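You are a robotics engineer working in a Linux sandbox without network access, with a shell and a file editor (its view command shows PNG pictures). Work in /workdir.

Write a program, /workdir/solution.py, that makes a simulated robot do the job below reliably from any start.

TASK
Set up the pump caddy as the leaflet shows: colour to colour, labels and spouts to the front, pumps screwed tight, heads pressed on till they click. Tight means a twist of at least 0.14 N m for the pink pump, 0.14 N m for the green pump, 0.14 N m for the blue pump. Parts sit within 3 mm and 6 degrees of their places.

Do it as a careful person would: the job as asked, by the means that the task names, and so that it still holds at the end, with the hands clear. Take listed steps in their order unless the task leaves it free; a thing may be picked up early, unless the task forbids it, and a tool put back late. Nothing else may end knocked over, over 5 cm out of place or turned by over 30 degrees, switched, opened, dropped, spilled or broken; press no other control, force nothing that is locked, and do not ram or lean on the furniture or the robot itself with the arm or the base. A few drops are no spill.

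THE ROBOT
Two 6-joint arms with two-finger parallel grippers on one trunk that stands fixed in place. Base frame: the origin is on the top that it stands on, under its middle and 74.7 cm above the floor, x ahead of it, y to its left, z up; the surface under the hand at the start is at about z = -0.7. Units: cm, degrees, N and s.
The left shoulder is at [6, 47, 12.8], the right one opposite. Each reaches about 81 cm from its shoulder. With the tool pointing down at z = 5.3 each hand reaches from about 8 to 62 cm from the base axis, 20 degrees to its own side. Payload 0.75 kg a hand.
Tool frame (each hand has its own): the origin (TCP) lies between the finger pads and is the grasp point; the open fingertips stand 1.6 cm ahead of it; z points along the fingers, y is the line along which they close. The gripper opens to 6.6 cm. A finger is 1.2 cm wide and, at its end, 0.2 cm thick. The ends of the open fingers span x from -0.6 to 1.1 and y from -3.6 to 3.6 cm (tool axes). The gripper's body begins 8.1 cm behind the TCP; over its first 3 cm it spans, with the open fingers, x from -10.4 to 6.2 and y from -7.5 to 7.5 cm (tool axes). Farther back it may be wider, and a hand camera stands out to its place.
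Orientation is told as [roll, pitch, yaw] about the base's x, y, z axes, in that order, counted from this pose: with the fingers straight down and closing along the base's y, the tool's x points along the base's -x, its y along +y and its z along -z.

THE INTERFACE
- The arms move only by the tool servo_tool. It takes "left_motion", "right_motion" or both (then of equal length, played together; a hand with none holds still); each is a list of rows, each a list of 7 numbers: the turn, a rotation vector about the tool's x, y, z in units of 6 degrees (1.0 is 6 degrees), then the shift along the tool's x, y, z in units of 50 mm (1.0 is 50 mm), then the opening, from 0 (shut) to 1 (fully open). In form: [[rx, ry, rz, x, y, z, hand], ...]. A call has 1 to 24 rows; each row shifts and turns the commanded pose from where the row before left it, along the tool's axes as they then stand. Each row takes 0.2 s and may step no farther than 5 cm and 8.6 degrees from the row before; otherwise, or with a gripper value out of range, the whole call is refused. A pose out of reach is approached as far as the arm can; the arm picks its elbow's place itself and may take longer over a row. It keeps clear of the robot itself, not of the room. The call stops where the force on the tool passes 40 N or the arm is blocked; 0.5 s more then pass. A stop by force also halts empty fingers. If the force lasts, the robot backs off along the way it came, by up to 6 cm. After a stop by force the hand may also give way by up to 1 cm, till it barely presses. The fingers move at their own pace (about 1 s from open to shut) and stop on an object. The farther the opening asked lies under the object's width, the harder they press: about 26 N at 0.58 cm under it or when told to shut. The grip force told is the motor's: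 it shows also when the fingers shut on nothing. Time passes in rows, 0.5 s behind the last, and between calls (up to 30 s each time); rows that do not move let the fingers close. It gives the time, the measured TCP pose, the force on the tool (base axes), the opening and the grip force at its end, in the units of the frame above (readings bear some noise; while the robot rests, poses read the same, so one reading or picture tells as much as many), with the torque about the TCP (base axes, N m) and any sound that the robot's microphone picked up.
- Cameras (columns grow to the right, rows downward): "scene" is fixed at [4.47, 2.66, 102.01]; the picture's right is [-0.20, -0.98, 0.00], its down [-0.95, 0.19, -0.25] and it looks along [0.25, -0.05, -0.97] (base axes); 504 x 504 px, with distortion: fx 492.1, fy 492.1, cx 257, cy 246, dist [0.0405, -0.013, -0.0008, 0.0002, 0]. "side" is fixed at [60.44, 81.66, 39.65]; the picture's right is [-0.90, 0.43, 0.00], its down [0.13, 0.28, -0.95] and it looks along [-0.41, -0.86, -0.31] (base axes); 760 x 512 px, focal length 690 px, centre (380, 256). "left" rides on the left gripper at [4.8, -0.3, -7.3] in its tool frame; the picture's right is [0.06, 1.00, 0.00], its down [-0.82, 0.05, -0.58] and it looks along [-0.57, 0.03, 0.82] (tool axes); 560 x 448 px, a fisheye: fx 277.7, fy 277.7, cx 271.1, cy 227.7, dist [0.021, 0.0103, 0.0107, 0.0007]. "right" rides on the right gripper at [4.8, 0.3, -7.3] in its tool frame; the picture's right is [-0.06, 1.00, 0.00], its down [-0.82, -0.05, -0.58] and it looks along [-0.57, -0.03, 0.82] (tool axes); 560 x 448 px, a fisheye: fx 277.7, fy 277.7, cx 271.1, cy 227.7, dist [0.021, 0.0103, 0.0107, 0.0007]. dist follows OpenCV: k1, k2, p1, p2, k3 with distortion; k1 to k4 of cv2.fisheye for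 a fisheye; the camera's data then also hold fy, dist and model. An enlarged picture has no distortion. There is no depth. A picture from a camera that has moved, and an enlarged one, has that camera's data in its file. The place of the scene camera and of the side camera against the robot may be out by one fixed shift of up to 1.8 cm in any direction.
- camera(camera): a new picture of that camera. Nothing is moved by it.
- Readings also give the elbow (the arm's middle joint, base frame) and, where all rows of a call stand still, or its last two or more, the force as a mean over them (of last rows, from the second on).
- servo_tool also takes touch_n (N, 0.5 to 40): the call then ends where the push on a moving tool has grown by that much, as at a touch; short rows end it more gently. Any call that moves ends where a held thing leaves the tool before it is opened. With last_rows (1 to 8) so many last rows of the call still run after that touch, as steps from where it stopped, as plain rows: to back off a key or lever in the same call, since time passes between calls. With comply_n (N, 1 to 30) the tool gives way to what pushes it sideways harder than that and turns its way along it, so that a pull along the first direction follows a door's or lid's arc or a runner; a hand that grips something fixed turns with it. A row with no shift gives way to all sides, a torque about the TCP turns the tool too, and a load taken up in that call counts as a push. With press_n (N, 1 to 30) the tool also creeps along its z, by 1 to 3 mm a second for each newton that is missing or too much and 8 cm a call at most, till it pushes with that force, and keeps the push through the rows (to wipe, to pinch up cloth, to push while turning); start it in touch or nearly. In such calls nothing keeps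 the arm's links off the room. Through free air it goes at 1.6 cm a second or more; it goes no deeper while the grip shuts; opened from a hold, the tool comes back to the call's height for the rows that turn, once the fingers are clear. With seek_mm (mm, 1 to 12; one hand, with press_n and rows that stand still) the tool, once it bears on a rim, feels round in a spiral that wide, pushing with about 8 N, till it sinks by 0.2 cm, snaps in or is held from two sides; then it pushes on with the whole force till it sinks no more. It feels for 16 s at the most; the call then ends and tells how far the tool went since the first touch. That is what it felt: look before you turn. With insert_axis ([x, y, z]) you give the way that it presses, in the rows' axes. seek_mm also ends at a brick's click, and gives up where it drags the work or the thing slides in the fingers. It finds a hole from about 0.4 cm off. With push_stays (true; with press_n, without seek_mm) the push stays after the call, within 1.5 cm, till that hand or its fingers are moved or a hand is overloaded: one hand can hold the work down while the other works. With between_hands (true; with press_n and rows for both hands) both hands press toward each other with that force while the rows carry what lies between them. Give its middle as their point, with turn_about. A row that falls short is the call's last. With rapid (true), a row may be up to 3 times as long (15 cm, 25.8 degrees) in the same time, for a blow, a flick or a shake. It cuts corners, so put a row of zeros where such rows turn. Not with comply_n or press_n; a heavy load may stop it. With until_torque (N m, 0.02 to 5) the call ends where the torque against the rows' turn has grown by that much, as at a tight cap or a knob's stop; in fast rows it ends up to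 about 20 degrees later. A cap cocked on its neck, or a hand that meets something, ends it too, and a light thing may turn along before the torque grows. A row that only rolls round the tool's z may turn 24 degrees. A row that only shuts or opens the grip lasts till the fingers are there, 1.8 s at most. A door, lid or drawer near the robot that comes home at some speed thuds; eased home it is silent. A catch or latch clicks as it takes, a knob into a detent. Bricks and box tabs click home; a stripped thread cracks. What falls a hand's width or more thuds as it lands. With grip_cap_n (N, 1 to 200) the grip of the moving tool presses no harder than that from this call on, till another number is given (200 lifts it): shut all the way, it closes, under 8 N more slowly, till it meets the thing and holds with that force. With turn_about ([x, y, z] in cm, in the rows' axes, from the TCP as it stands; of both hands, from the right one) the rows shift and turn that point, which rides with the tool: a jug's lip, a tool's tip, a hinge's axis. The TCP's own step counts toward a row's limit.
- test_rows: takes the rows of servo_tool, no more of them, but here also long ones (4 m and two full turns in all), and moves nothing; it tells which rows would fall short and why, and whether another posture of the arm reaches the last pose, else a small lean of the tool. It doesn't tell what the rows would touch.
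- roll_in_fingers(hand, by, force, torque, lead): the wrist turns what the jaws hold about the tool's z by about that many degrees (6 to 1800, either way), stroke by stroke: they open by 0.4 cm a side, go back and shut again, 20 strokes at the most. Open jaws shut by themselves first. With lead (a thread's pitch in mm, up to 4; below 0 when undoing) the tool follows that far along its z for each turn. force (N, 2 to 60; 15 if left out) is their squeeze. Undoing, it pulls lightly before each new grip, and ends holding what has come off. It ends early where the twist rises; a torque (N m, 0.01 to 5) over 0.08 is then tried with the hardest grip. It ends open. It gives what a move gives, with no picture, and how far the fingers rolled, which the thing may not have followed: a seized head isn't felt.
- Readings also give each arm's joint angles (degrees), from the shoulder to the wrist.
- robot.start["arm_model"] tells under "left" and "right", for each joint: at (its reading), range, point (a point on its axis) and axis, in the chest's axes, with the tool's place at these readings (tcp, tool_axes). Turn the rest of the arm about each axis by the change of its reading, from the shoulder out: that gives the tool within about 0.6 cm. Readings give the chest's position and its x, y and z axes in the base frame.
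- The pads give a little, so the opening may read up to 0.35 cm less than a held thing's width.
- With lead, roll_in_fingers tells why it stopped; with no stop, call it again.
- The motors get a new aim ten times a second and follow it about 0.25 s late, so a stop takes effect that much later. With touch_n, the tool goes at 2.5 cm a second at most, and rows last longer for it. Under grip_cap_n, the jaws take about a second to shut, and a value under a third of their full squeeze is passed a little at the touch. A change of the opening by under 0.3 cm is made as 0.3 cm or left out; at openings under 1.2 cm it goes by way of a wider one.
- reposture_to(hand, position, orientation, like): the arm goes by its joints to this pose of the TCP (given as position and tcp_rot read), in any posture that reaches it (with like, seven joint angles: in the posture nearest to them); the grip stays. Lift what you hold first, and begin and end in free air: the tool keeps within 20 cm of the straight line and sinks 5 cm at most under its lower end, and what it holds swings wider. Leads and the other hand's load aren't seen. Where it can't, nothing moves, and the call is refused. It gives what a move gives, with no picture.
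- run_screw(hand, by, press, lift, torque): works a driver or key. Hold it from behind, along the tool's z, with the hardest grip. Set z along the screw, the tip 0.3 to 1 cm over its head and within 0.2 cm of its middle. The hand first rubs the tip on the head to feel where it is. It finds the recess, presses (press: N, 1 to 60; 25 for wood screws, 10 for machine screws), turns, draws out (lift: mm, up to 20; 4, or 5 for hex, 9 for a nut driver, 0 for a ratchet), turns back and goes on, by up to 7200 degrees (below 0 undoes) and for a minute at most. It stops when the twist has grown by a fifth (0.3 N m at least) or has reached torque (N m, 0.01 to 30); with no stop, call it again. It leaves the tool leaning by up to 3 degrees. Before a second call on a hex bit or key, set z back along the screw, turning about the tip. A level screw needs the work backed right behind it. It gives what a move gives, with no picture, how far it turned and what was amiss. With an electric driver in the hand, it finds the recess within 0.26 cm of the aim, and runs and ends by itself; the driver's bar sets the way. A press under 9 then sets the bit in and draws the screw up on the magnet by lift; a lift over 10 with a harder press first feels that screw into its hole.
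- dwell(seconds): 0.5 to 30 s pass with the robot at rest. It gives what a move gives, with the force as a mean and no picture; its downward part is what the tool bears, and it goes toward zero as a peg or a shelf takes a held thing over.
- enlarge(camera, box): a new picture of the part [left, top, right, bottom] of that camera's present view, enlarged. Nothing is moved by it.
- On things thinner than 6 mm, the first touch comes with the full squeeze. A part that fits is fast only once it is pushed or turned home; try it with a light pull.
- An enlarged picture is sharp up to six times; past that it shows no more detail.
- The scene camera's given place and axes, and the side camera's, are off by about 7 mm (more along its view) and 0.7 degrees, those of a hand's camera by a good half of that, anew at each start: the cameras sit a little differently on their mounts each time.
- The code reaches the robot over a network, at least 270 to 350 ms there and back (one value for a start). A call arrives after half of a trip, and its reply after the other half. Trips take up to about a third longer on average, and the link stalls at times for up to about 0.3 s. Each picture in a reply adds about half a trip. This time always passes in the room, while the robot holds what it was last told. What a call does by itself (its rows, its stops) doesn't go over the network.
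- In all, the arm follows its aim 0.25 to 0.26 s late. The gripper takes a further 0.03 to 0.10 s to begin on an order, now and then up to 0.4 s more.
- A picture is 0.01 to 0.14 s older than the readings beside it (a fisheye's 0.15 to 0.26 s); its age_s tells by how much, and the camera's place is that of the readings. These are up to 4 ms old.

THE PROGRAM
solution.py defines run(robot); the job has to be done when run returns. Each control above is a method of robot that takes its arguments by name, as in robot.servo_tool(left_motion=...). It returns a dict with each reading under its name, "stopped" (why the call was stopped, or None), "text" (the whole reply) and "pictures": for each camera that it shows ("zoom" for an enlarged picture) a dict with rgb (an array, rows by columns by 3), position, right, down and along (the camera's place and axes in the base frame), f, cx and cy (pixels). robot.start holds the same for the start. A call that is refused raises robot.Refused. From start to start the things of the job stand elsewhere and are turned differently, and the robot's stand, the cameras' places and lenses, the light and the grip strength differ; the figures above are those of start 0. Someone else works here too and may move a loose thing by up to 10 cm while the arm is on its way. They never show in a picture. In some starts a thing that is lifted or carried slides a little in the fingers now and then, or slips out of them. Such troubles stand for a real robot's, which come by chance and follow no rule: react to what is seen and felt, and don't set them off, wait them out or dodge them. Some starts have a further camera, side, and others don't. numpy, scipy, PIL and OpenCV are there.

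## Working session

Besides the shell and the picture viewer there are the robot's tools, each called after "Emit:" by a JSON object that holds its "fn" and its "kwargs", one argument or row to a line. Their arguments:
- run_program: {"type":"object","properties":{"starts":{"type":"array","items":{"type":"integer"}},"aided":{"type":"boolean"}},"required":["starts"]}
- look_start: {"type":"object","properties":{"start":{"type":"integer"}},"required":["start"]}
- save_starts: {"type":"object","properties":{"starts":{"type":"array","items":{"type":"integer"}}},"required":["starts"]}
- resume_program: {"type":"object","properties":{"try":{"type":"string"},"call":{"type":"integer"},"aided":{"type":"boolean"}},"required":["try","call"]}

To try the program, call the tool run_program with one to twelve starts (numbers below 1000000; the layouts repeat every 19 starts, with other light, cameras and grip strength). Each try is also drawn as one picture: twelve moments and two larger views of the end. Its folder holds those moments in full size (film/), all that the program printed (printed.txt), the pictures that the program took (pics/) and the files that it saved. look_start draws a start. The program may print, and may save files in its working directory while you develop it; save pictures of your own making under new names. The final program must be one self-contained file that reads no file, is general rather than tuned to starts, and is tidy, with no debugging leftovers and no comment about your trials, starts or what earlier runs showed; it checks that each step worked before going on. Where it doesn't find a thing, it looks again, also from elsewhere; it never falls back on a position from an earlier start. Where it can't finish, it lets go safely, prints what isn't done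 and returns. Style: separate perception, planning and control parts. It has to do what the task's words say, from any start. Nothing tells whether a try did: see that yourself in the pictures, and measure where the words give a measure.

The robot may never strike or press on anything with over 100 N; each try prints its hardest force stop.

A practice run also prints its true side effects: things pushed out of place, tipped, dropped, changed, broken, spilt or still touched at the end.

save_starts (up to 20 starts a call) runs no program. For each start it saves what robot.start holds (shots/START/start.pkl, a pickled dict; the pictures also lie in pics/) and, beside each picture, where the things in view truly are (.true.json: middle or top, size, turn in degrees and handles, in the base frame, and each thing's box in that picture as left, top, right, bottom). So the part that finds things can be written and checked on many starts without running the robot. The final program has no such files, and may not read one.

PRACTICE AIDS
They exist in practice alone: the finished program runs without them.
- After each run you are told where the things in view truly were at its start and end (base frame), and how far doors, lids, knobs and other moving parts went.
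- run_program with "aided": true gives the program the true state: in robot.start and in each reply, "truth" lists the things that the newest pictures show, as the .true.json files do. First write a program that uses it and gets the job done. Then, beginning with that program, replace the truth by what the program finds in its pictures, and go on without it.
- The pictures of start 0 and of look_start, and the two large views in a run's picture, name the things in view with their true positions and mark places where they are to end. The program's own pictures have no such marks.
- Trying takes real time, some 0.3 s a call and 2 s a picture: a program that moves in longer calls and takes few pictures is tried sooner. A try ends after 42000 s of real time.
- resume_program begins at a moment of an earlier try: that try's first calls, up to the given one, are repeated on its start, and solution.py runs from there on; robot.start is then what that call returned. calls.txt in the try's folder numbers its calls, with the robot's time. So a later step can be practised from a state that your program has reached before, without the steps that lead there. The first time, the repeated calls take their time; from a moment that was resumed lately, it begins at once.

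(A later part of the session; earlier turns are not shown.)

Emit:
{"fn": "run_program", "kwargs": {
  "starts": [480,481,482,483,484,485]
}}

```text
start 480: the program ran to its end; ended at 1914 s after 941 calls; force stops 0; side effects: none; picture: runs/042_start480/film.png
truly, at the start (base frame, cm): pink shampoo bottle middle [43.4, 32.4, 6.0], turned -6.0 degrees; green conditioner bottle middle [29.3, 25.2, 6.0], turned 42.0 degrees; blue body wash bottle middle [26.8, 41.7, 3.2], turned -75.0 degrees; drip trough middle [41.4, 4.4, 1.7], turned 94.0 degrees; pink pump middle [27.9, -21.8, 6.9], turned -89.0 degrees; pink pump head middle [33.2, -13.7, 1.9], turned -89.0 degrees; green pump middle [41.9, -21.5, 6.9], turned -89.0 degrees; green pump head middle [26.3, -13.8, 1.9], turned -89.0 degrees; blue pump middle [34.9, -21.6, 6.9], turned -89.0 degrees; blue pump head middle [40.2, -13.5, 1.9], turned -89.0 degrees; pump caddy middle [30.3, 3.8, 2.5], turned -89.0 degrees; caddy work board middle [46.3, 4.1, 4.5], turned -89.0 degrees; caddy leaflet middle [63.0, 10.5, 14.0], turned -89.0 degrees; orange coupling middle [31.2, 45.5, 1.5], turned -97.0 degrees; green coupling middle [21.0, 45.3, 1.5], turned -111.0 degrees; inlet block middle [47.7, 49.7, 4.6], turned -89.0 degrees
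truly, at the end (base frame, cm): pink shampoo bottle middle [32.7, 11.0, 6.8], turned -90.0 degrees; green conditioner bottle middle [33.0, 3.8, 6.8], turned -89.0 degrees; blue body wash bottle middle [33.0, -3.4, 6.8], turned -89.0 degrees; drip trough middle [26.9, 3.6, 4.3], turned 91.0 degrees; pink pump middle [32.7, 11.0, 8.6], turned -154.0 degrees; pink pump head middle [31.3, 11.0, 14.4], turned -88.0 degrees; green pump middle [33.0, 3.8, 8.6], turned -83.0 degrees; green pump head middle [31.5, 3.8, 14.2], turned -88.0 degrees; blue pump middle [33.0, -3.4, 8.6], turned -78.0 degrees; blue pump head middle [31.5, -3.5, 14.3], turned -88.0 degrees; blue pyjama shorts middle [35.5, -57.0, 3.1], its own corners (two of the hem, then the upper outer ends) [[34.5, -61.8, -0.1], [46.3, -61.0, -0.1], [47.5, -50.0, 0.3], [32.5, -47.8, 0.1]], the middle of its top edge [43.1, -54.7, 0.0], 19% lying open; blue coupling middle [26.4, 51.4, 1.5], turned -98.0 degrees; pink coupling middle [35.8, 51.7, 1.5], turned -98.0 degrees; orange coupling middle [31.2, 45.5, 1.5], turned -98.0 degrees; green coupling middle [21.0, 45.3, 1.5], turned -111.0 degrees; inlet block middle [47.7, 49.7, 4.6], turned -89.0 degrees
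Setback: the pink head does not sit right.
Setback: the blue head is not where it was.
The pump caddy is set up. Twist read on the pumps: pink 0.29, green 0.26, blue 0.38 N m.

start 481: the program ran to its end; ended at 1892 s after 926 calls; force stops 0; side effects: none; picture: runs/042_start481/film.png
truly, at the start (base frame, cm): pink shampoo bottle middle [49.3, 28.0, 5.5], turned 33.0 degrees; green conditioner bottle middle [7.8, 28.2, 4.6], turned 69.0 degrees; blue body wash bottle middle [35.3, 33.9, 5.5], turned 109.0 degrees; drip trough middle [46.3, 12.1, 1.2], turned 125.0 degrees; pink pump middle [26.7, -17.5, 6.4], turned -92.0 degrees; pink pump head middle [32.6, -9.7, 1.4], turned -92.0 degrees; green pump middle [40.7, -18.0, 6.4], turned -92.0 degrees; green pump head middle [25.6, -9.4, 1.4], turned -92.0 degrees; blue pump middle [33.7, -17.8, 6.4], turned -92.0 degrees; blue pump head middle [39.6, -10.0, 1.4], turned -92.0 degrees; pump caddy middle [30.7, 7.9, 2.0], turned -92.0 degrees; caddy work board middle [46.7, 7.2, 4.0], turned -92.0 degrees; caddy leaflet middle [63.8, 12.5, 13.5], turned -92.0 degrees; orange coupling middle [34.3, 49.5, 1.0], turned -100.0 degrees; green coupling middle [24.9, 49.9, 1.0], turned -100.0 degrees; inlet block middle [51.0, 52.6, 4.1], turned -92.0 degrees
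truly, at the end (base frame, cm): pink shampoo bottle middle [33.7, 15.0, 6.3], turned -93.0 degrees; green conditioner bottle middle [33.3, 7.8, 6.3], turned -93.0 degrees; blue body wash bottle middle [33.0, 0.7, 6.3], turned -92.0 degrees; drip trough middle [27.3, 8.0, 3.8], turned 87.0 degrees; pink pump middle [33.7, 15.0, 8.1], turned 47.0 degrees; pink pump head middle [32.2, 15.1, 13.8], turned -92.0 degrees; green pump middle [33.3, 7.8, 8.1], turned -94.0 degrees; green pump head middle [31.8, 7.9, 13.8], turned -93.0 degrees; blue pump middle [33.0, 0.7, 8.1], turned -78.0 degrees; blue pump head middle [31.6, 0.7, 13.9], turned -92.0 degrees; blue pyjama shorts middle [32.0, -53.1, 2.6], its own corners (two of the hem, then the upper outer ends) [[30.8, -57.8, -0.5], [42.6, -57.8, -0.5], [44.4, -46.9, -0.2], [29.6, -43.7, -0.4]], the middle of its top edge [39.7, -51.3, -0.5], 19% lying open; blue coupling middle [29.9, 55.7, 1.0], turned -100.0 degrees; green coupling middle [24.9, 49.9, 1.0], turned -100.0 degrees; orange coupling middle [34.3, 49.5, 1.0], turned -100.0 degrees; inlet block middle [51.0, 52.6, 4.1], turned -92.0 degrees; doser work board middle [49.5, 76.2, 2.3], turned -92.0 degrees
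The pump caddy is set up. Twist read on the pumps: pink 0.29, green 0.28, blue 0.28 N m.

start 482: the program ran to its end; ended at 1884 s after 929 calls; force stops 0; side effects: none; picture: runs/042_start482/film.png
truly, at the start (base frame, cm): pink shampoo bottle middle [45.6, 13.7, 6.1], turned 2.0 degrees; green conditioner bottle middle [22.2, 23.2, 6.1], turned -179.0 degrees; blue body wash bottle middle [38.5, 12.1, 6.1], turned 76.0 degrees; drip trough middle [41.5, -4.6, 1.9], turned -94.0 degrees; pink pump middle [22.2, -28.9, 7.1], turned -94.0 degrees; pink pump head middle [28.3, -21.3, 2.0], turned -94.0 degrees; green pump middle [36.2, -29.8, 7.1], turned -94.0 degrees; green pump head middle [21.3, -20.8, 2.0], turned -94.0 degrees; blue pump middle [29.2, -29.4, 7.1], turned -94.0 degrees; blue pump head middle [36.3, -20.3, 2.0], turned 117.0 degrees; pump caddy middle [27.0, -3.6, 2.7], turned -94.0 degrees; caddy work board middle [43.0, -4.8, 4.6], turned -94.0 degrees; caddy leaflet middle [60.2, 0.1, 14.1], turned -94.0 degrees; orange coupling middle [31.8, 37.9, 1.7], turned -102.0 degrees; green coupling middle [22.4, 38.5, 1.7], turned -102.0 degrees; inlet block middle [48.6, 40.5, 4.8], turned -94.0 degrees
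truly, at the end (base frame, cm): pink shampoo bottle middle [30.1, 3.3, 6.9], turned -95.0 degrees; green conditioner bottle middle [29.7, -3.9, 6.9], turned -94.0 degrees; blue body wash bottle middle [29.0, -11.0, 6.9], turned -95.0 degrees; drip trough middle [23.6, -3.3, 4.5], turned -94.0 degrees; pink pump middle [30.1, 3.3, 8.7], turned -65.0 degrees; pink pump head middle [28.6, 3.4, 14.4], turned -94.0 degrees; green pump middle [29.7, -3.9, 8.7], turned -93.0 degrees; green pump head middle [28.2, -3.8, 14.4], turned -93.0 degrees; blue pump middle [29.0, -11.0, 8.7], turned -98.0 degrees; blue pump head middle [27.6, -10.9, 14.4], turned -94.0 degrees; blue pyjama shorts middle [26.5, -64.7, 3.2], its own corners (two of the hem, then the upper outer ends) [[25.1, -69.3, 0.1], [36.9, -69.6, 0.1], [39.1, -58.8, 0.4], [24.3, -55.2, 0.3]], the middle of its top edge [34.3, -63.1, 0.1], 19% lying open; pink coupling middle [36.9, 43.5, 1.7], turned -102.0 degrees; green coupling middle [22.4, 38.5, 1.7], turned -102.0 degrees; orange coupling middle [31.8, 37.9, 1.7], turned -102.0 degrees; dosing pump middle [48.9, 62.5, 6.3], turned -94.0 degrees; inlet block middle [48.6, 40.5, 4.8], turned -94.0 degrees
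The pump caddy is set up. Twist read on the pumps: pink 0.46, green 0.27, blue 0.29 N m.

start 483: the program ran to its end; ended at 1734 s after 851 calls; force stops 1, the hardest at 40 N; side effects: none; picture: runs/042_start483/film.png
truly, at the start (base frame, cm): pink shampoo bottle middle [45.6, 17.5, 5.2], turned -110.0 degrees; green conditioner bottle middle [32.9, 9.5, 5.2], turned 138.0 degrees; blue body wash bottle middle [13.7, 23.3, 4.3], turned 43.0 degrees; drip trough middle [44.0, -5.9, 0.9], turned 77.0 degrees; pink pump middle [21.9, -32.5, 6.1], turned -94.0 degrees; pink pump head middle [28.0, -24.9, 1.1], turned -94.0 degrees; green pump middle [35.8, -33.6, 6.1], turned -94.0 degrees; green pump head middle [21.0, -24.4, 1.1], turned -94.0 degrees; blue pump middle [28.9, -33.0, 6.1], turned -94.0 degrees; blue pump head middle [35.0, -25.5, 1.1], turned -94.0 degrees; pump caddy middle [26.8, -7.3, 1.7], turned -94.0 degrees; caddy work board middle [42.8, -8.5, 3.7], turned -94.0 degrees; caddy leaflet middle [60.1, -3.9, 13.2], turned -94.0 degrees; orange coupling middle [32.0, 34.2, 0.7], turned -103.0 degrees; inlet block middle [48.8, 36.6, 3.8], turned -94.0 degrees; green coupling middle [22.6, 34.9, 0.7], turned -103.0 degrees
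truly, at the end (base frame, cm): pink shampoo bottle middle [30.0, -0.2, 6.0], turned -94.0 degrees; green conditioner bottle middle [29.4, -7.5, 6.0], turned -96.0 degrees; blue body wash bottle middle [28.8, -14.7, 6.0], turned -96.0 degrees; drip trough middle [23.3, -7.0, 3.5], turned 85.0 degrees; pink pump middle [30.0, -0.2, 7.8], turned -50.0 degrees; pink pump head middle [28.5, -0.1, 13.5], turned -95.0 degrees; green pump middle [29.4, -7.5, 7.8], turned -87.0 degrees; green pump head middle [28.0, -7.4, 13.5], turned -95.0 degrees; blue pump middle [28.8, -14.7, 7.8], turned -75.0 degrees; blue pump head middle [27.4, -14.6, 13.5], turned -95.0 degrees; blue pyjama shorts middle [25.8, -68.3, 2.3], its own corners (two of the hem, then the upper outer ends) [[24.4, -73.0, -0.9], [36.2, -73.3, -0.8], [38.5, -62.6, -0.5], [23.8, -58.8, -0.7]], the middle of its top edge [33.6, -66.8, -0.8], 19% lying open; blue coupling middle [27.8, 40.5, 0.7], turned -103.0 degrees; dosing pump middle [49.2, 58.7, 5.4], turned -94.0 degrees; pink coupling middle [37.1, 39.8, 0.7], turned -103.0 degrees; green coupling middle [22.6, 34.9, 0.7], turned -103.0 degrees; orange coupling middle [32.0, 34.2, 0.7], turned -103.0 degrees
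The pump caddy is set up. Twist read on the pumps: pink 0.32, green 0.29, blue 0.26 N m.

start 484: the program ran to its end; ended at 1821 s after 921 calls; force stops 0; side effects: none; picture: runs/042_start484/film.png
truly, at the start (base frame, cm): pink shampoo bottle middle [44.6, 11.6, 6.0], turned 172.0 degrees; green conditioner bottle middle [35.3, 23.0, 6.0], turned -108.0 degrees; blue body wash bottle middle [26.1, 32.4, 3.2], turned 165.0 degrees; drip trough middle [41.9, -0.8, 1.7], turned 101.0 degrees; pink pump middle [23.4, -30.7, 6.9], turned -94.0 degrees; pink pump head middle [29.5, -23.2, 1.9], turned -94.0 degrees; green pump middle [37.3, -31.8, 6.9], turned -94.0 degrees; green pump head middle [22.5, -22.7, 1.9], turned -94.0 degrees; blue pump middle [30.4, -31.3, 6.9], turned -94.0 degrees; blue pump head middle [36.5, -23.7, 1.9], turned -94.0 degrees; pump caddy middle [28.3, -5.5, 2.5], turned -94.0 degrees; caddy work board middle [44.2, -6.7, 4.5], turned -94.0 degrees; caddy leaflet middle [61.5, -2.0, 14.0], turned -94.0 degrees; orange coupling middle [33.3, 36.0, 1.5], turned -103.0 degrees; green coupling middle [23.7, 36.7, 1.5], turned -108.0 degrees; blue pyjama shorts middle [27.4, -66.6, 3.1], its own corners (two of the hem, then the upper outer ends) [[26.1, -71.2, 0.0], [37.9, -71.5, 0.0], [40.1, -60.8, 0.3], [25.4, -57.1, 0.1]], the middle of its top edge [35.2, -65.0, 0.0], 19% lying open
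truly, at the end (base frame, cm): pink shampoo bottle middle [31.4, 1.4, 6.8], turned -95.0 degrees; green conditioner bottle middle [30.8, -5.8, 6.8], turned -96.0 degrees; blue body wash bottle middle [30.3, -12.9, 6.8], turned -96.0 degrees; drip trough middle [24.8, -5.4, 4.3], turned 86.0 degrees; pink pump middle [31.4, 1.4, 8.6], turned -72.0 degrees; pink pump head middle [30.0, 1.5, 14.3], turned -94.0 degrees; green pump middle [30.8, -5.8, 8.6], turned -64.0 degrees; green pump head middle [29.3, -5.7, 14.3], turned -94.0 degrees; blue pump middle [30.3, -12.9, 8.6], turned -64.0 degrees; blue pump head middle [28.8, -12.8, 14.3], turned -95.0 degrees; blue pyjama shorts middle [27.4, -66.6, 3.1], its own corners (two of the hem, then the upper outer ends) [[26.1, -71.2, 0.0], [37.9, -71.5, 0.0], [40.1, -60.8, 0.3], [25.4, -57.1, 0.1]], the middle of its top edge [35.2, -65.0, 0.0], 19% lying open; blue coupling middle [29.0, 42.3, 1.5], turned -103.0 degrees; pink coupling middle [38.4, 41.6, 1.5], turned -103.0 degrees; green coupling middle [23.4, 36.8, 1.5], turned -60.0 degrees; dosing pump middle [50.5, 60.5, 6.2], turned -94.0 degrees; orange coupling middle [33.3, 36.0, 1.5], turned -103.0 degrees
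The pump caddy is set up. Twist read on the pumps: pink 0.26, green 0.28, blue 0.26 N m.

start 485: the program ran to its end; ended at 1556 s after 796 calls; force stops 0; side effects: none; picture: runs/042_start485/film.png
truly, at the start (base frame, cm): pink shampoo bottle middle [42.7, 18.1, 6.0], turned -169.0 degrees; green conditioner bottle middle [32.1, 7.3, 6.0], turned -126.0 degrees; blue body wash bottle middle [22.6, 22.6, 6.0], turned 124.0 degrees; drip trough middle [41.6, -2.7, 1.8], turned -112.0 degrees; pink pump middle [17.4, -32.8, 7.0], turned -102.0 degrees; pink pump head middle [24.7, -25.3, 1.9], turned -24.0 degrees; green pump middle [31.1, -35.7, 7.0], turned -102.0 degrees; green pump head middle [17.6, -24.6, 1.9], turned -102.0 degrees; blue pump middle [24.2, -34.2, 7.0], turned -102.0 degrees; blue pump head middle [31.3, -27.6, 1.9], turned -102.0 degrees; blue coupling middle [33.1, 38.8, 1.6], turned -110.0 degrees; pink coupling middle [42.2, 36.8, 1.6], turned -110.0 degrees; dosing pump middle [56.8, 53.9, 6.2], turned -102.0 degrees; orange coupling middle [36.4, 31.9, 1.6], turned -110.0 degrees; inlet block middle [53.3, 32.1, 4.7], turned -102.0 degrees; green coupling middle [27.2, 33.9, 1.6], turned -110.0 degrees
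truly, at the end (base frame, cm): pink shampoo bottle middle [29.8, -2.0, 6.8], turned -102.0 degrees; green conditioner bottle middle [28.3, -9.1, 6.8], turned -103.0 degrees; blue body wash bottle middle [26.7, -16.1, 6.8], turned -104.0 degrees; drip trough middle [22.4, -7.7, 4.4], turned -102.0 degrees; pink pump middle [29.8, -2.0, 8.6], turned -66.0 degrees; pink pump head middle [28.4, -1.7, 14.3], turned -101.0 degrees; green pump middle [28.3, -9.1, 8.6], turned -70.0 degrees; green pump head middle [26.8, -8.8, 14.3], turned -101.0 degrees; blue pump middle [26.7, -16.1, 8.6], turned -79.0 degrees; blue pump head middle [25.3, -15.8, 14.3], turned -102.0 degrees; blue pyjama shorts middle [16.5, -68.8, 3.1], its own corners (two of the hem, then the upper outer ends) [[14.5, -73.2, 0.0], [26.1, -75.2, 0.0], [29.8, -64.8, 0.3], [15.7, -59.1, 0.2]], the middle of its top edge [24.4, -68.3, 0.0], 19% lying open; blue coupling middle [33.1, 38.8, 1.6], turned -110.0 degrees; green coupling middle [27.2, 33.9, 1.6], turned -110.0 degrees; pink coupling middle [42.2, 36.8, 1.6], turned -110.0 degrees; orange coupling middle [36.4, 31.9, 1.6], turned -110.0 degrees; dosing pump middle [56.8, 53.9, 6.2], turned -102.0 degrees
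Setback: the fingers met something on their way to the trough.
The pump caddy is set up. Twist read on the pumps: pink 0.31, green 0.25, blue 0.29 N m.
```

```bash
cd /workdir && for s in 480 481 482 483 484 485; do echo == $s; grep -E "TUMBLE (RES|TROU|DONE)|\] LEG .* head|TROUBLE|examine .* head|STOP" runs/042_start$s/log.txt | sed -E 's/ at \[[^]]*\]//; s/wanted.*//; s/ +/ /g' | cut -c1-120; done
```

```text
== 480
[576 1090] TUMBLE RESULT pink head [ 9.05 14.60 -0.17] [ 0.00 -0.00 1.00] 
[592 1130] TUMBLE TROUBLE the left arm was stopped on its way: stopped in row 14 (left hand): the held thing left the to
[595 1134] TUMBLE DONE
[606 1159] examine pink head (array([-0.78, 12.26, -0.13]), array([ 0.03, 0.31, 0.95]))
[608 1165] examine pink head (array([-0.88, 12.40, 0.41]), array([-0.00, 0.41, 0.91]))
[608 1165] LEG pink head left lean 30 cost 1.69 True [-7.14 2.70 12.40]
[638 1218] TROUBLE pink head the pink head does not sit right
[650 1240] examine pink head (array([-7.30, 2.92, 12.93]), array([-0.03, 0.05, 1.00]))
[671 1275] LEG green head left lean -30 cost 2.14 True [ 0.09 2.68 12.44]
[752 1450] TUMBLE RESULT blue head [ 9.91 14.50 -0.11] [ 0.00 0.01 1.00] 
[784 1523] TUMBLE RESULT blue head [ 7.09 12.16 0.66] [-0.96 0.20 0.18] 
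[784 1523] TUMBLE TROUBLE no arm can bring the blue head to its place
[787 1541] TUMBLE DONE
[800 1566] examine blue head (array([ 7.07, 12.15, 0.85]), array([-0.96, 0.20, 0.18]))
[802 1570] examine blue head (array([ 7.05, 12.17, 0.78]), array([-0.96, 0.19, 0.18]))
[802 1570] LEG blue head right lean -79 cost 14.25 False [ 9.85 14.33 0.93]
[832 1654] TROUBLE blue head the blue head is not where it was
[847 1685] examine blue head (array([ 6.47, 15.83, 2.28]), array([-0.01, 0.01, -1.00]))
[849 1689] examine blue head (array([ 6.49, 15.86, 2.19]), array([-0.02, 0.00, -1.00]))
[849 1689] LEG blue head left lean -134 cost 19.17 False [ 7.43 17.02 0.93]
[876 1769] LEG blue head right lean -44 cost 9.01 False [ 9.74 14.71 0.00]
[908 1848] LEG blue head right lean 0 cost 0.46 True [ 7.20 2.71 12.35]
== 481
[502 950] TUMBLE RESULT pink head [14.15 17.56 -0.16] [ 0.00 0.01 1.00] 
[535 1036] TUMBLE RESULT pink head [ 4.88 14.42 0.88] [-0.96 0.21 0.19] 
[535 1036] TUMBLE DONE
[546 1058] examine pink head (array([ 4.98, 14.42, 0.93]), array([-0.96, 0.20, 0.19]))
[551 1072] examine pink head (array([ 4.87, 14.32, 0.86]), array([-0.96, 0.20, 0.19]))
[551 1072] LEG pink head left lean -44 cost 7.92 False [-10.26 13.29 0.00]
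[574 1133] LEG pink head left lean 0 cost 0.09 True [-7.18 2.70 12.36]
[601 1176] LEG green head left lean -15 cost 1.10 True [-0.04 2.69 12.35]
[675 1320] TUMBLE RESULT blue head [14.06 17.49 -0.17] [ 0.00 0.00 1.00] 
[704 1396] TUMBLE RESULT blue head [ 9.95 14.34 0.80] [-0.96 0.22 0.18] 
[732 1457] TUMBLE RESULT blue head [ 12.96 14.46 0.80] [-0.96 0.20 0.19] 
[757 1505] TUMBLE RESULT blue head [ 13.01 13.79 0.83] [-0.96 0.20 0.19] 
[789 1564] TUMBLE RESULT blue head [ 8.42 14.77 2.18] [-0.01 -0.00 -1.00] 
[789 1564] TUMBLE DONE
[802 1593] examine blue head (array([ 8.33, 14.72, 2.29]), array([-0.00, 0.01, -1.00]))
[804 1598] examine blue head (array([ 8.42, 14.69, 2.28]), array([ 0.01, 0.01, -1.00]))
[804 1598] LEG blue head left lean -134 cost 19.84 False [ 7.43 17.02 0.93]
[831 1672] LEG blue head left lean -105 cost 14.79 False [ 7.43 17.02 0.93]
[858 1739] LEG blue head right lean -44 cost 9.32 False [-1.00 14.52 0.00]
[886 1810] LEG blue head left lean 0 cost 0.54 True [ 7.19 2.70 12.35]
== 482
[526 1001] TUMBLE RESULT pink head [ 4.65 14.72 -0.02] [ 0.00 -0.00 1.00] 
[552 1048] TUMBLE RESULT pink head [ 2.09 12.10 0.94] [-0.97 0.19 0.18] 
[552 1048] TUMBLE DONE
[568 1080] examine pink head (array([ 2.05, 12.09, 0.94]), array([-0.96, 0.21, 0.18]))
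[573 1100] examine pink head (array([ 2.10, 12.08, 0.88]), array([-0.96, 0.20, 0.18]))
[573 1100] LEG pink head right lean 36 cost 8.08 False [-10.26 14.71 0.00]
[600 1173] LEG pink head left lean 0 cost 0.23 True [-7.17 2.69 12.35]
[632 1239] LEG green head right lean 0 cost 0.86 True [ 0.03 2.67 12.38]
[689 1365] TUMBLE RESULT blue head [ 3.76 17.65 0.04] [-0.01 0.00 1.00] 
[716 1416] TUMBLE RESULT blue head [ 10.16 10.35 0.94] [ 0.96 0.20 0.18] 
[739 1462] TUMBLE RESULT blue head [ 15.67 11.15 0.89] [ 0.96 0.19 0.18] 
[767 1523] TUMBLE RESULT blue head [ 18.97 17.78 0.84] [ 0.96 0.19 0.19] 
[793 1566] TUMBLE RESULT blue head [ 19.79 8.33 2.24] [ 0.00 0.00 -1.00] 
[793 1566] TUMBLE DONE
[809 1604] examine blue head (array([ 19.87, 8.33, 2.21]), array([-0.00, -0.01, -1.00]))
[811 1607] examine blue head (array([ 19.92, 8.35, 2.18]), array([ 0.00, -0.01, -1.00]))
[811 1607] LEG blue head right lean -134 cost 21.07 False [ 5.57 17.02 0.93]
[836 1683] LEG blue head right lean -79 cost 12.72 False [ 15.57 17.02 0.93]
[864 1756] LEG blue head right lean -44 cost 8.62 False [ 9.00 17.48 0.00]
[891 1819] LEG blue head right lean 0 cost 0.01 True [ 7.22 2.70 12.35]
== 483
[489 953] TUMBLE RESULT pink head [ 8.04 13.22 0.07] [-0.00 -0.00 1.00] 
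[513 995] TUMBLE RESULT pink head [ 10.00 10.43 1.06] [ 0.96 0.20 0.18] 
[513 995] TUMBLE DONE
[529 1030] examine pink head (array([ 9.99, 10.33, 0.96]), array([ 0.96, 0.21, 0.19]))
[531 1034] examine pink head (array([ 9.99, 10.34, 0.96]), array([ 0.96, 0.21, 0.19]))
[531 1034] LEG pink head right lean 36 cost 8.02 False [ 4.00 17.48 0.00]
[555 1099] LEG pink head right lean -15 cost 0.26 True [-7.24 2.63 12.36]
[602 1179] LEG green head right lean 0 cost 0.86 True [-0.01 2.63 12.40]
[654 1297] TUMBLE RESULT blue head [ 13.23 14.71 0.07] [-0.00 0.00 1.00] 
[678 1339] TUMBLE RESULT blue head [ 9.99 10.50 1.06] [ 0.96 0.20 0.18] 
[704 1395] TUMBLE RESULT blue head [ 5.61 17.01 1.06] [ 0.96 0.21 0.20] 
[728 1440] TUMBLE RESULT blue head [ 19.74 8.39 2.41] [ 0.00 0.01 -1.00] 
[728 1440] TUMBLE DONE
[742 1470] examine blue head (array([ 19.87, 8.40, 2.29]), array([-0.00, -0.00, -1.00]))
[744 1474] examine blue head (array([ 19.88, 8.34, 2.29]), array([-0.00, -0.00, -1.00]))
[744 1474] LEG blue head right lean -134 cost 23.37 False [ 5.57 17.02 0.93]
[769 1550] LEG blue head right lean -79 cost 12.27 False [ 15.57 17.02 0.93]
[791 1613] LEG blue head right lean -44 cost 7.59 False [ 9.00 17.48 0.00]
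[817 1677] LEG blue head right lean 0 cost 0.01 True [ 7.19 2.64 12.37]
== 484
[549 1022] TUMBLE RESULT pink head [ 8.17 13.18 0.02] [-0.00 -0.00 1.00] 
[572 1063] TUMBLE RESULT pink head [ 9.95 10.26 0.96] [ 0.97 0.19 0.18] 
[572 1063] TUMBLE DONE
[588 1096] examine pink head (array([ 9.95, 10.31, 0.92]), array([ 0.96, 0.20, 0.19]))
[590 1101] examine pink head (array([ 9.98, 10.31, 0.88]), array([ 0.96, 0.21, 0.19]))
[590 1101] LEG pink head right lean 36 cost 8.24 False [ 4.00 17.48 0.00]
[616 1172] LEG pink head right lean -15 cost 0.46 True [-7.05 2.60 12.45]
[667 1259] LEG green head right lean 0 cost 0.87 True [ 0.03 2.61 12.39]
[721 1375] TUMBLE RESULT blue head [ 8.26 13.16 -0.04] [ 0.00 -0.00 1.00] 
[744 1416] TUMBLE RESULT blue head [ 10.07 10.43 0.99] [ 0.96 0.20 0.19] 
[768 1469] TUMBLE RESULT blue head [ 14.60 17.76 0.91] [ 0.96 0.19 0.19] 
[791 1516] TUMBLE RESULT blue head [ 5.60 17.05 0.92] [ 0.96 0.19 0.19] 
[815 1557] TUMBLE RESULT blue head [ 19.67 8.23 2.34] [-0.00 0.01 -1.00] 
[815 1557] TUMBLE DONE
[829 1587] examine blue head (array([ 19.67, 8.25, 2.23]), array([-0.00, -0.01, -1.00]))
[831 1591] examine blue head (array([ 19.72, 8.29, 2.21]), array([-0.00, -0.01, -1.00]))
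[831 1591] LEG blue head right lean -134 cost 20.65 False [ 0.57 17.02 0.93]
[855 1664] LEG blue head left lean 36 cost 9.76 False [-1.00 14.52 0.00]
[885 1748] LEG blue head right lean 0 cost 0.16 True [ 7.20 2.63 12.38]
== 485
[62 132] TROUBLE trough the fingers met something on their way to the trough
[547 1018] TUMBLE RESULT pink head [10.52 12.03 -0.14] [ 0.00 0.00 1.00] 
[572 1083] TUMBLE RESULT pink head [ 9.81 14.27 0.86] [-0.96 0.20 0.18] 
[572 1083] TUMBLE DONE
[587 1112] examine pink head (array([ 9.94, 14.30, 0.93]), array([-0.96, 0.21, 0.19]))
[589 1116] examine pink head (array([ 9.92, 14.30, 0.94]), array([-0.96, 0.21, 0.19]))
[589 1116] LEG pink head right lean -44 cost 8.07 False [ 10.29 12.74 0.00]
[612 1176] LEG pink head right lean 0 cost 0.33 True [-7.08 2.72 12.36]
[642 1225] LEG green head right lean 0 cost 0.87 True [ 0.03 2.69 12.37]
[698 1336] TUMBLE RESULT blue head [10.39 12.09 -0.12] [-0.00 -0.00 1.00] 
[722 1398] TUMBLE RESULT blue head [ 14.86 14.30 0.80] [-0.96 0.21 0.18] 
[722 1398] TUMBLE TROUBLE no arm can bring the blue head to its place
[725 1414] TUMBLE DONE
[736 1433] examine blue head (array([ 14.93, 14.32, 0.90]), array([-0.96, 0.21, 0.20]))
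[738 1437] examine blue head (array([ 14.94, 14.30, 0.84]), array([-0.96, 0.21, 0.19]))
[738 1437] LEG blue head right lean -44 cost 7.93 False [ 14.00 17.48 0.00]
[766 1506] LEG blue head right lean 0 cost 0.07 True [ 7.22 2.69 12.35]
```

```bash
cd /workdir; rm -rf bak/src_042; cp -r src bak/src_042; awk '/^\[5[4-9] |^\[6[0-9] |^\[7[0-9] /' runs/042_start485/log.txt | sed -E 's/ +/ /g' | cut -c1-170 | head -40; echo; grep -n -i "stop" runs/042_start483/log.txt | grep -v -i torque | cut -c1-260 | head; cat src/60_control.py
```

```text
[54 115] measure caddy sup 0.97 n 566 [ 0.00 -0.00 0.00 0.00 0.00 0.00] at [ 0.00 -0.00 0.00]
[54 115] LEG trough right lean 0 at [-2.50 0.00 2.00] cost 0.13 True [ 0.00 -3.43 2.60]
[58 126] fix right sup 0.90 n 125 [-0.02 -0.03 0.07 0.10 -0.01 0.02]
[58 126] measure trough sup 0.79 n 123 [ 0.01 0.04 0.03 0.02 -0.04 0.00] at [-8.97 14.33 0.04]
[58 126] measure trough sup 0.79 n 123 [ 0.01 0.04 0.03 0.02 -0.04 0.00] at [-8.97 14.33 0.04]
[60 128] fix right sup 0.89 n 97 [ 0.01 0.03 0.06 0.01 0.01 0.01]
[60 128] measure trough sup 0.81 n 130 [ 0.00 0.02 0.02 -0.01 -0.12 -0.04] at [-8.97 14.34 0.06]
[60 128] measure trough sup 0.81 n 129 [ 0.00 0.02 0.02 -0.02 -0.13 -0.04] at [-8.97 14.34 0.06]
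[61 130] push left [ 0.16 -0.15 0.01 -0.13 -0.16 0.05] F [2.2, 1.0, 3.6] w 5.41
[62 132] push left [ 0.28 -0.22 -0.76 -0.33 -0.54 0.07] F [4.8, 4.7, 3.0] w 5.41
[62 132] TROUBLE trough the fingers met something on their way to the trough
[69 145] measure caddy sup 0.97 n 566 [ 0.00 -0.00 0.00 0.00 0.00 0.00] at [ 0.00 -0.00 0.00]
[72 152] fix right sup 0.93 n 142 [-0.03 -0.07 -0.07 0.10 0.06 -0.03]
[72 152] measure trough sup 0.93 n 102 [ 0.01 -0.06 -0.04 0.02 -0.05 -0.19] at [-8.96 14.28 0.01]
[72 152] examine trough (array([-8.96, 14.28, 0.01]), array([-0.00, 0.00, 1.00]))
[72 152] LEG trough right lean -15 at [-2.50 0.00 2.00] cost 0.40 True [ 0.00 -3.43 2.60]
[74 156] fix right sup 0.93 n 123 [-0.01 -0.01 0.05 0.09 -0.01 0.03]
[74 156] measure trough sup 0.87 n 122 [ 0.05 0.04 0.12 0.01 -0.22 0.36] at [-8.91 14.32 0.13]
[76 158] fix right sup 0.90 n 96 [ 0.00 0.02 0.04 0.03 -0.03 0.02]
[76 158] measure trough sup 0.89 n 135 [ 0.00 0.03 0.02 -0.01 -0.12 -0.14] at [-8.90 14.35 0.15]
[77 161] push left [-0.08 -0.16 -0.07 -0.33 0.08 -0.05] F [1.1, 1.4, 2.9] w 5.41
[78 162] push left [ 0.02 -0.08 0.10 0.16 0.01 0.15] F [-3.7, -3.4, 1.2] w 5.41
[78 162] settled 0 [ 0.02 -0.08 0.10 0.16 0.01 0.15]
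[79 164] gripped trough 3.73 27.8

689:[596 1172] stopped stopped in row 4 (right hand): the force on the tool passed its limit at 40 N (the readings are from after the stop); the commanded pose is now the me


# ======================================================================================
# Control
# ======================================================================================

class Friction:
    """Each joint stops short of its aim: by its sag, and by a dead band against the way that it was moving.

    Both have a fixed share and one that grows with the joint's load. They are tracked as the arm moves.
    """

    TYPICAL = [[0, 0.17, 0, 0], [0, 0.45, -0.16, 0.08], [0, 0.3, -0.09, 0.04],
               [0, 0.12, -0.5, 0.4], [0, 0.18, 0, 0.3], [0, 0.17, 0, 0]]
    DOUBT = [[0.15, 0.08, 0, 0], [0.3, 0.2, 0.03, 0.03], [0.3, 0.2, 0.03, 0.03],
             [0.1, 0.08, 0.3, 0.3], [0.12, 0.1, 0.3, 0.3], [0.15, 0.08, 0, 0]]
    DRIFT = np.array([[0.12, 0.03], [0.25, 0.15], [0.25, 0.12], [0.1, 0.04], [0.15, 0.05], [0.15, 0.03]])

    def __init__(self):
        self.state = np.array(self.TYPICAL, float)
        self.covariance = np.array([np.diag(doubt) ** 2 for doubt in self.DOUBT])

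    @staticmethod
    def terms(ways, torques):
        return np.c_[np.ones(6), ways, torques, ways * abs(torques)]

    def lead(self, ways, torques):
        return (self.terms(ways, torques) * self.state).sum(1)

    def learn(self, ways, torques, lags, travel):
        self.covariance[:, [0, 1], [0, 1]] += (self.DRIFT * np.clip(travel / 25, 0.3, 1.0)) ** 2
        for joint in np.flatnonzero(ways):
            h, P = self.terms(ways, torques)[joint], self.covariance[joint]
            gain = P @ h / (h @ P @ h + 0.12 ** 2)
            self.state[joint] += gain * np.clip(lags[joint] - h @ self.state[joint], -1.2, 1.2)
            self.covariance[joint] = P - np.outer(gain, h @ P)
        self.state[:, [1, 3]] = np.maximum(self.state[:, [1, 3]], [0.03, 0.0])


def told_tool(reply, side):
    turn = Rotation.from_euler("xyz", reply[side + "_tcp_rot"], degrees=True).as_matrix()
    return pose(turn @ FINGERS_DOWN, reply[side + "_position"])


class Arm:
    """One arm with its hand. Poses are the tool's true ones, in the world."""

    ROW_SHIFT, ROW_TURN, ROW_ROLL, ROWS = 4.8, 8.3 * DEG, 23.0, 24
    COARSENESS = [1.5, 4.0, 2.0, 0.7, 0.7, 0.3]  # how loath each joint is to be used for a small correction
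    STIFFNESS = np.array([0.75, 4.6, 4.0, 0.18, 0.65, 0.18])  # N m for each degree that a joint is held back
    MOST_GIVE = 6.0  # degrees by which a joint may be held back in pressing
    CALLS_PER_RESET = 14
    STRETCHED = 24.0  # the elbow's reading below which the arm is all but straight
    FAR_OUT = 42.0  # and below which a brisk move reads as a large force on the tool

    def __init__(self, robot, side):
        self.robot, self.side = robot, side
        self.kinematics = Kinematics(robot.start, side)
        self.told_mount = inverse(told_tool(robot.start, side)) @ Picture(robot.start["pictures"][side]).told
        self.calibration = Calibration(self.kinematics, np.eye(4), self.told_mount)
        self.friction = Friction()
        self.aim = told_tool(robot.start, side)  # where the motors are told to put the tool, in the base frame
        self.aim_age = math.inf  # rows add to the aim, so it is known less well with each call
        self.opening = FULL_OPENING
        self.correction = np.eye(4)  # from the calibrated pose to the one that the last picture showed
        self.held, self.hold, self.grip = None, None, None  # the part in the fingers, its pose in the tool's frame
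        self.clicked, self.emptied = False, False  # since the fingers last moved: a click heard, the load lost
        self.read(robot.start)

    def read(self, reply):
        q = np.array(reply[self.side + "_joint angles"])[Kinematics.JOINTS]
        self.q = self.kinematics.refine(q, told_tool(reply, self.side))
        self.width = reply[self.side + "_width"]
        self.twist = reply[self.side + "_wrist_torque"][2]  # against screwing down
        self.clicked |= bool(re.search("snap|click", str(reply.get("heard"))))
        self.emptied |= "left the tool" in str(reply.get("stopped"))
        self.reply = reply  # DEV
        return reply.get("stopped")

    def tool_at(self, q):
        return self.correction @ self.calibration.tool(q)

    @property
    def tool(self):
        return self.tool_at(self.q)

    @property
    def load(self):
        """The pose of the held part."""
        return self.tool @ self.hold

    @property
    def grips_load(self):
        return abs(self.width + 0.15 - self.grip.width) < 0.5 and not self.emptied

    @property
    def shoulder(self):
        return apply(self.calibration.base, self.kinematics.shoulder)

    @property
    def rolled(self):
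        """How far the wrist stands turned in the way that screws down, in degrees."""
        return self.q @ self.kinematics.roll

    def solve(self, target):
        return self.calibration.solve(inverse(self.correction) @ target)

    def rates(self, q, point):
        """The twist at a point of the tool's frame for each degree of each joint."""
        tool, axes = self.tool_at(q), np.kron(np.eye(2), self.calibration.base[:3, :3])
        return carrying(tool[:3, 3], apply(tool, point)) @ axes @ self.kinematics.jacobian(q)[1]

    def torques(self, q):
        return self.kinematics.torques(q, self.held.mass if self.held else 0.0)

    def lead(self, q, ways):
        return self.friction.lead(ways, self.torques(q))

    # ---- commands to the robot

    def forget_aim(self):
        self.aim_age = math.inf

    def reposture(self, q):
        """Sets the motors' aim anew, to a posture nearby; to be done in free air."""
        aim = self.kinematics.forward(q + self.lead(q, np.zeros(6)))
        turn = Rotation.from_matrix(aim[:3, :3] @ FINGERS_DOWN).as_euler("xyz", degrees=True)
        with contextlib.suppress(self.robot.Refused):
            self.read(self.robot.reposture_to(hand=self.side, position=aim[:3, 3].tolist(), orientation=turn.tolist(),
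                                              like=np.insert(q, 2, 0.0).tolist()))
            self.aim, self.aim_age = aim, 0

    def play(self, moves, **options):
        """Plays moves of the tool in its own axes, one a row. Tells why it stopped, if it did."""
        for first in range(0, len(moves), self.ROWS):
            batch = moves[first:first + self.ROWS]
            rows = [np.r_[rot_vector(T[:3, :3]) / (6 * DEG), T[:3, 3] / 5, self.opening / FULL_OPENING].tolist()
                    for T in batch]
            try:
                stopped = self.read(self.robot.servo_tool(**{self.side + "_motion": rows}, **options))
            except self.robot.Refused as refusal:
                raise Trouble(f"a move of the {self.side} arm was refused: {refusal}") from None
            self.aim, self.aim_age = rigid(functools.reduce(np.matmul, batch, self.aim)), self.aim_age + 1
            if stopped:
                log("stopped", stopped[:150])
                self.aim, self.aim_age = self.kinematics.forward(self.q), math.inf
                return stopped
        return None

    def send(self, aims):
        """Plays aims of the tool in the base frame, one a row where they are near enough."""
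        steps = [self.aim]
        for end in aims:
            last = steps[-1]
            twist = twist_between(last, end)
            count = math.ceil(max(np.linalg.norm(twist[:3]) / self.ROW_SHIFT,
                                  np.linalg.norm(twist[3:]) / self.ROW_TURN, 1e-6))
            steps += [nudged(last, twist * (k + 1) / count) for k in range(count)]
        return self.play([inverse(a) @ b for a, b in zip(steps, steps[1:])])

    def roll(self, degrees, pace=ROW_ROLL, **options):
        """Turns the last joint alone, by `pace` degrees a row at most."""
        count = math.ceil(max(abs(degrees), 1e-6) / pace)
        return self.play([pose(rot(Z * degrees * DEG / count))] * count, **options)

    def set_opening(self, opening):
        self.opening, self.clicked, self.emptied = opening, False, False
        self.play([np.eye(4)])

    # ---- moves

    def follow(self, path, free=True):
        """Leads the joints along a path, one posture a row, each ahead by what its friction takes."""
        aims, ways, turned_at, start = [], np.zeros(6), self.q.copy(), self.q
        for q in path:
            moved = q - turned_at
            ways = np.where(abs(moved) > 0.06, np.sign(moved), ways)
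            turned_at = np.where((abs(moved) > 0.06) | (moved * ways > 0), q, turned_at)
            aims.append(q + self.lead(q, ways))
        stopped = self.send([self.kinematics.forward(q) for q in aims + aims[-1:] * 2])
        if free and not stopped:
            self.friction.learn(ways, self.torques(self.q), aims[-1] - self.q, abs(self.q - start).max())
        return stopped

    def travel(self, route):
        """Moves the joints evenly from posture to posture, easing off at each."""
        if self.q[2] < self.STRETCHED < route[0][2]:  # led by rows, a straight elbow might fold the wrong way
            step = route[0] - self.q
            self.reposture(self.q + step * min(1.0, (self.STRETCHED + 10 - self.q[2]) / step[2]))
        elif self.aim_age > self.CALLS_PER_RESET:
            self.reposture(self.q)
        path, last = [], self.q
        for q in route:
            shift, turn = stride(self, last, q)
            pace = (0.7 if self.held else 0.95) * (0.6 if min(last[2], q[2]) < self.FAR_OUT else 1.0)
            rows = max(shift / self.ROW_SHIFT, turn / self.ROW_TURN) / pace
            speeds = np.minimum(np.minimum(np.arange(1, rows + 3), np.arange(1, rows + 3)[::-1]), 2.5)
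            path += [last + (q - last) * share for share in np.cumsum(speeds) / speeds.sum()]
            last = q
        stopped = self.follow(path)
        if stopped:
            raise Trouble(f"the {self.side} arm was stopped on its way: {stopped}")

    def straight(self, target, step):
        """Postures that lead the tool straight to the target, `step` apart."""
        start = self.tool
        twist = twist_between(start, target)
        count = math.ceil(max(np.linalg.norm(twist[:3]), 15 * np.linalg.norm(twist[3:]), 1e-6) / step)
        path = [self.solve(nudged(start, twist * (k + 1) / count)) for k in range(count)]
        if any(q is None or np.any(q < self.kinematics.limits[:, 0]) or np.any(q > self.kinematics.limits[:, 1])
               for q in path) or abs(np.diff([self.q] + path, axis=0)).max() > 25:
            raise Trouble(f"the {self.side} arm cannot reach there")
        return path

    def move(self, target, step=1.2):
        stopped = self.follow(self.straight(target, step))
        if stopped:
            raise Trouble(f"the {self.side} hand was stopped: {stopped}")

    def push(self, target, step=0.5):
        """Moves straight towards a target that the tool may not get to. Gives by how much it fell short."""
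        way = unit(target[:3, 3] - self.tool[:3, 3])
        self.follow(self.straight(target, step), free=False)
        log("push left", fmt(twist_between(self.tool, target)), "F", self.reply[self.side + "_contact_force"], "w", self.width)
        return way @ (target[:3, 3] - self.tool[:3, 3])

    def press(self, target, force, point):
        """Bears straight down with a force (N) at a point of the tool's frame, keeping the tool over the target."""
        q = self.straight(shifted(target, Z * (self.tool[2, 3] - target[2, 3])), 5.0)[-1]
        give = -force * self.rates(q, point)[2] / (100 * DEG) / self.STIFFNESS
        give /= max(1.0, abs(give).max() / self.MOST_GIVE)
        aim = self.kinematics.forward(q + give + self.lead(q, np.clip((q + give - self.q) / 0.1, -1, 1)))
        stopped = self.send([blend(self.aim, aim, share) for share in (0.4, 0.7, 1.0, 1.0)])
        log("press %.0f left" % force, fmt(twist_between(self.tool, target)), "F", self.reply[self.side + "_contact_force"], "give", give, self.reply.get("heard", ""))
        return stopped

    def relax(self):
        """Takes the push off whatever the hand touches."""
        self.follow([self.q], free=False)

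    def settle(self, target, point=(0, 0, 0), shift=0.06, turn=0.7 * DEG, tries=5):
        """Corrects the last small error as it shows at a point of the tool's frame, best with the finest joints."""
        allowed = np.r_[shift, shift, 0.22, np.broadcast_to(turn, 3)]
        for n in range(tries + 1):
            tool = self.tool
            miss = carrying(tool[:3, 3], apply(tool, point)) @ twist_between(tool, target) / allowed
            if abs(miss).max() < 1 or n == tries:
                break
            J = self.rates(self.q, point) / allowed[:, None]
            self.follow([self.q + np.linalg.solve(J.T @ J + np.diag(self.COARSENESS) ** 2, J.T @ miss)])
        log("settled", n, fmt(miss * allowed))
```

```bash
cd /workdir && awk '/^\[5[6-9][0-9] |^\[60[0-2] /' runs/042_start483/log.txt | grep -E "press|HEARD|stopped|inserted|gripped|sunk" | sed -E 's/ +/ /g; s/give.*//' | cut -c1-150 | head -30
```

```text
[563 1115] gripped pink head 2.35 32.7
[573 1131] press 4 left [-0.06 0.18 -0.24 0.54 -0.09 0.42] F [0.4, -1.9, 6.4] 
[573 1131] sunk to [ 0.06 -0.20 0.86] of 0.62
[575 1134] press 4 left [ 0.05 0.17 -0.39 0.65 -0.38 0.45] F [-1.4, -6.8, 3.4] 
[576 1136] press 10 left [ 0.05 0.24 -0.28 1.14 -0.49 0.53] F [4.4, 4.4, 17.4] 
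[576 1136] sunk to [-0.07 -0.29 0.59] of 0.30
[582 1144] inserted pink head True False [-7.30 2.67 12.95]
[591 1164] gripped pink head 2.35 32.6
[593 1168] press 14 left [ 0.05 -0.06 -0.56 0.02 -0.12 0.03] F [-0.1, -5.6, 16.2] 
[594 1169] HEARD snap
[594 1169] press 18 left [ 0.05 0.06 -0.27 0.40 -0.04 0.01] F [4.8, 3.9, 20.5] 
[595 1171] press 22 left [ 0.04 -0.03 -0.14 0.26 -0.12 0.10] F [5.8, 5.8, 30.4] 
[596 1172] stopped stopped in row 4 (right hand): the force on the tool passed its limit at 40 N (the readings are from after the stop); the commanded
[596 1172] press 26 left [ 0.06 -0.05 -0.11 0.29 -0.31 0.13] F [1.0, 3.5, 6.4] 
```

```bash
cd /workdir && python3 dev/final.py && wc solution.py && sed -n 1,60p solution.py && cat dev/final.py
```

```text
lines 2762 leftovers []
long [(705, 121)]
unused ['_']
 unused in turn_told_by {'points'}
 unused in steady {'place'}
 unused in shows_to {'others', 'eye'}
 unused in look_round {'eye'}
  2762  16259 136866 solution.py
"""Sets up the pump caddy: drip trough, bottles, pumps and pump heads, in the leaflet's order.

Parts of the program:
  geometry    poses and the arms' kinematics
  models      the shapes of the parts and of the fingers
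  perception  pictures, fitting of models to edges, finding the parts, calibration of the arms
  planning    choice of grips, arms and free places
  control     moving an arm precisely in spite of its friction
  task        the steps of the job, each with its check

Lengths are in cm; joint angles are in degrees, other angles in radians unless a name says otherwise.
"""
import collections
import contextlib
import copy
import functools
import itertools
import math
import re

import cv2
import numpy as np
from scipy.linalg import block_diag
from scipy.spatial import ConvexHull
from scipy.spatial.distance import cdist
from scipy.spatial.transform import Rotation

COLOURS = ("pink", "green", "blue")
SIDES = ("left", "right")
DEG = math.pi / 180


class Trouble(Exception):
    """A step did not go as planned."""


# ======================================================================================
# Geometry
# ======================================================================================

X, Y, Z = np.eye(3)
FINGERS_DOWN = np.diag([-1.0, 1.0, -1.0])


def unit(v):
    v = np.asarray(v, float)
    return v / np.maximum(np.linalg.norm(v, axis=-1, keepdims=True), 1e-12)


def rot(vector):
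    return cv2.Rodrigues(np.asarray(vector, float).reshape(3, 1))[0]


def rot_vector(matrix):
    return Rotation.from_matrix(matrix).as_rotvec()


def rot_between(start, end):
    """The least turn that takes one direction to another."""
    axis, cosine = np.cross(unit(start), unit(end)), unit(start) @ unit(end)
# builds the tidy solution.py (or the file named) from src, without the development lines; reports leftovers
import ast,glob,re,sys,collections
lines=''.join(open(p).read() for p in sorted(glob.glob('/workdir/src/*.py'))).split('\n')
text='\n'.join(l for l in lines if not (re.match(r'\s*(log|keep_picture)\(',l) or l.endswith('# DEV')))
tree=ast.parse(text); out=sys.argv[1] if len(sys.argv)>1 else '/workdir/solution.py'; open(out,'w').write(text)
print('lines',text.count('\n'),'leftovers',re.findall(r'(?<![.\w])(?:log|fmt|truth_of|keep_picture)\(|DEV|\.reply\b',text))
print('long',[(i+1,len(l)) for i,l in enumerate(text.split('\n')) if len(l)>120])
loads=collections.Counter(n.id if isinstance(n,ast.Name) else n.attr for n in ast.walk(tree) if isinstance(n,(ast.Name,ast.Attribute)) and isinstance(n.ctx,ast.Load))
defs={n.name for n in ast.walk(tree) if isinstance(n,(ast.FunctionDef,ast.ClassDef))}|{n.id if isinstance(n,ast.Name) else n.attr for n in ast.walk(tree) if isinstance(n,(ast.Name,ast.Attribute)) and isinstance(n.ctx,ast.Store)}|{(a.asname or a.name) for n in ast.walk(tree) if isinstance(n,(ast.Import,ast.ImportFrom)) for a in n.names}
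print('unused',sorted(d for d in defs if not loads[d]))
import builtins
top={n.name for n in tree.body if isinstance(n,(ast.FunctionDef,ast.ClassDef))}|{m.id for n in tree.body if isinstance(n,ast.Assign) for t in n.targets for m in ast.walk(t) if isinstance(m,ast.Name)}|{(a.asname or a.name) for n in tree.body if isinstance(n,(ast.Import,ast.ImportFrom)) for a in n.names}
for f in [n for c in tree.body for n in ([c] if isinstance(c,ast.FunctionDef) else c.body if isinstance(c,ast.ClassDef) else []) if isinstance(n,ast.FunctionDef)]:
    body=[m for b in f.body for m in ast.walk(b)]
    st={m.id for m in body if isinstance(m,ast.Name) and isinstance(m.ctx,ast.Store)}|{m.arg for m in ast.walk(f) if isinstance(m,ast.arg)}|{m.name for m in body if isinstance(m,(ast.FunctionDef,ast.ExceptHandler)) and m.name}
    ld={m.id for m in body if isinstance(m,ast.Name) and isinstance(m.ctx,ast.Load)}
    if st-ld-{'_','self'}: print(' unused in',f.name,st-ld-{'_','self'})
    if ld-st-top-set(dir(builtins)): print(' UNDEFINED in',f.name,ld-st-top-set(dir(builtins)))
```

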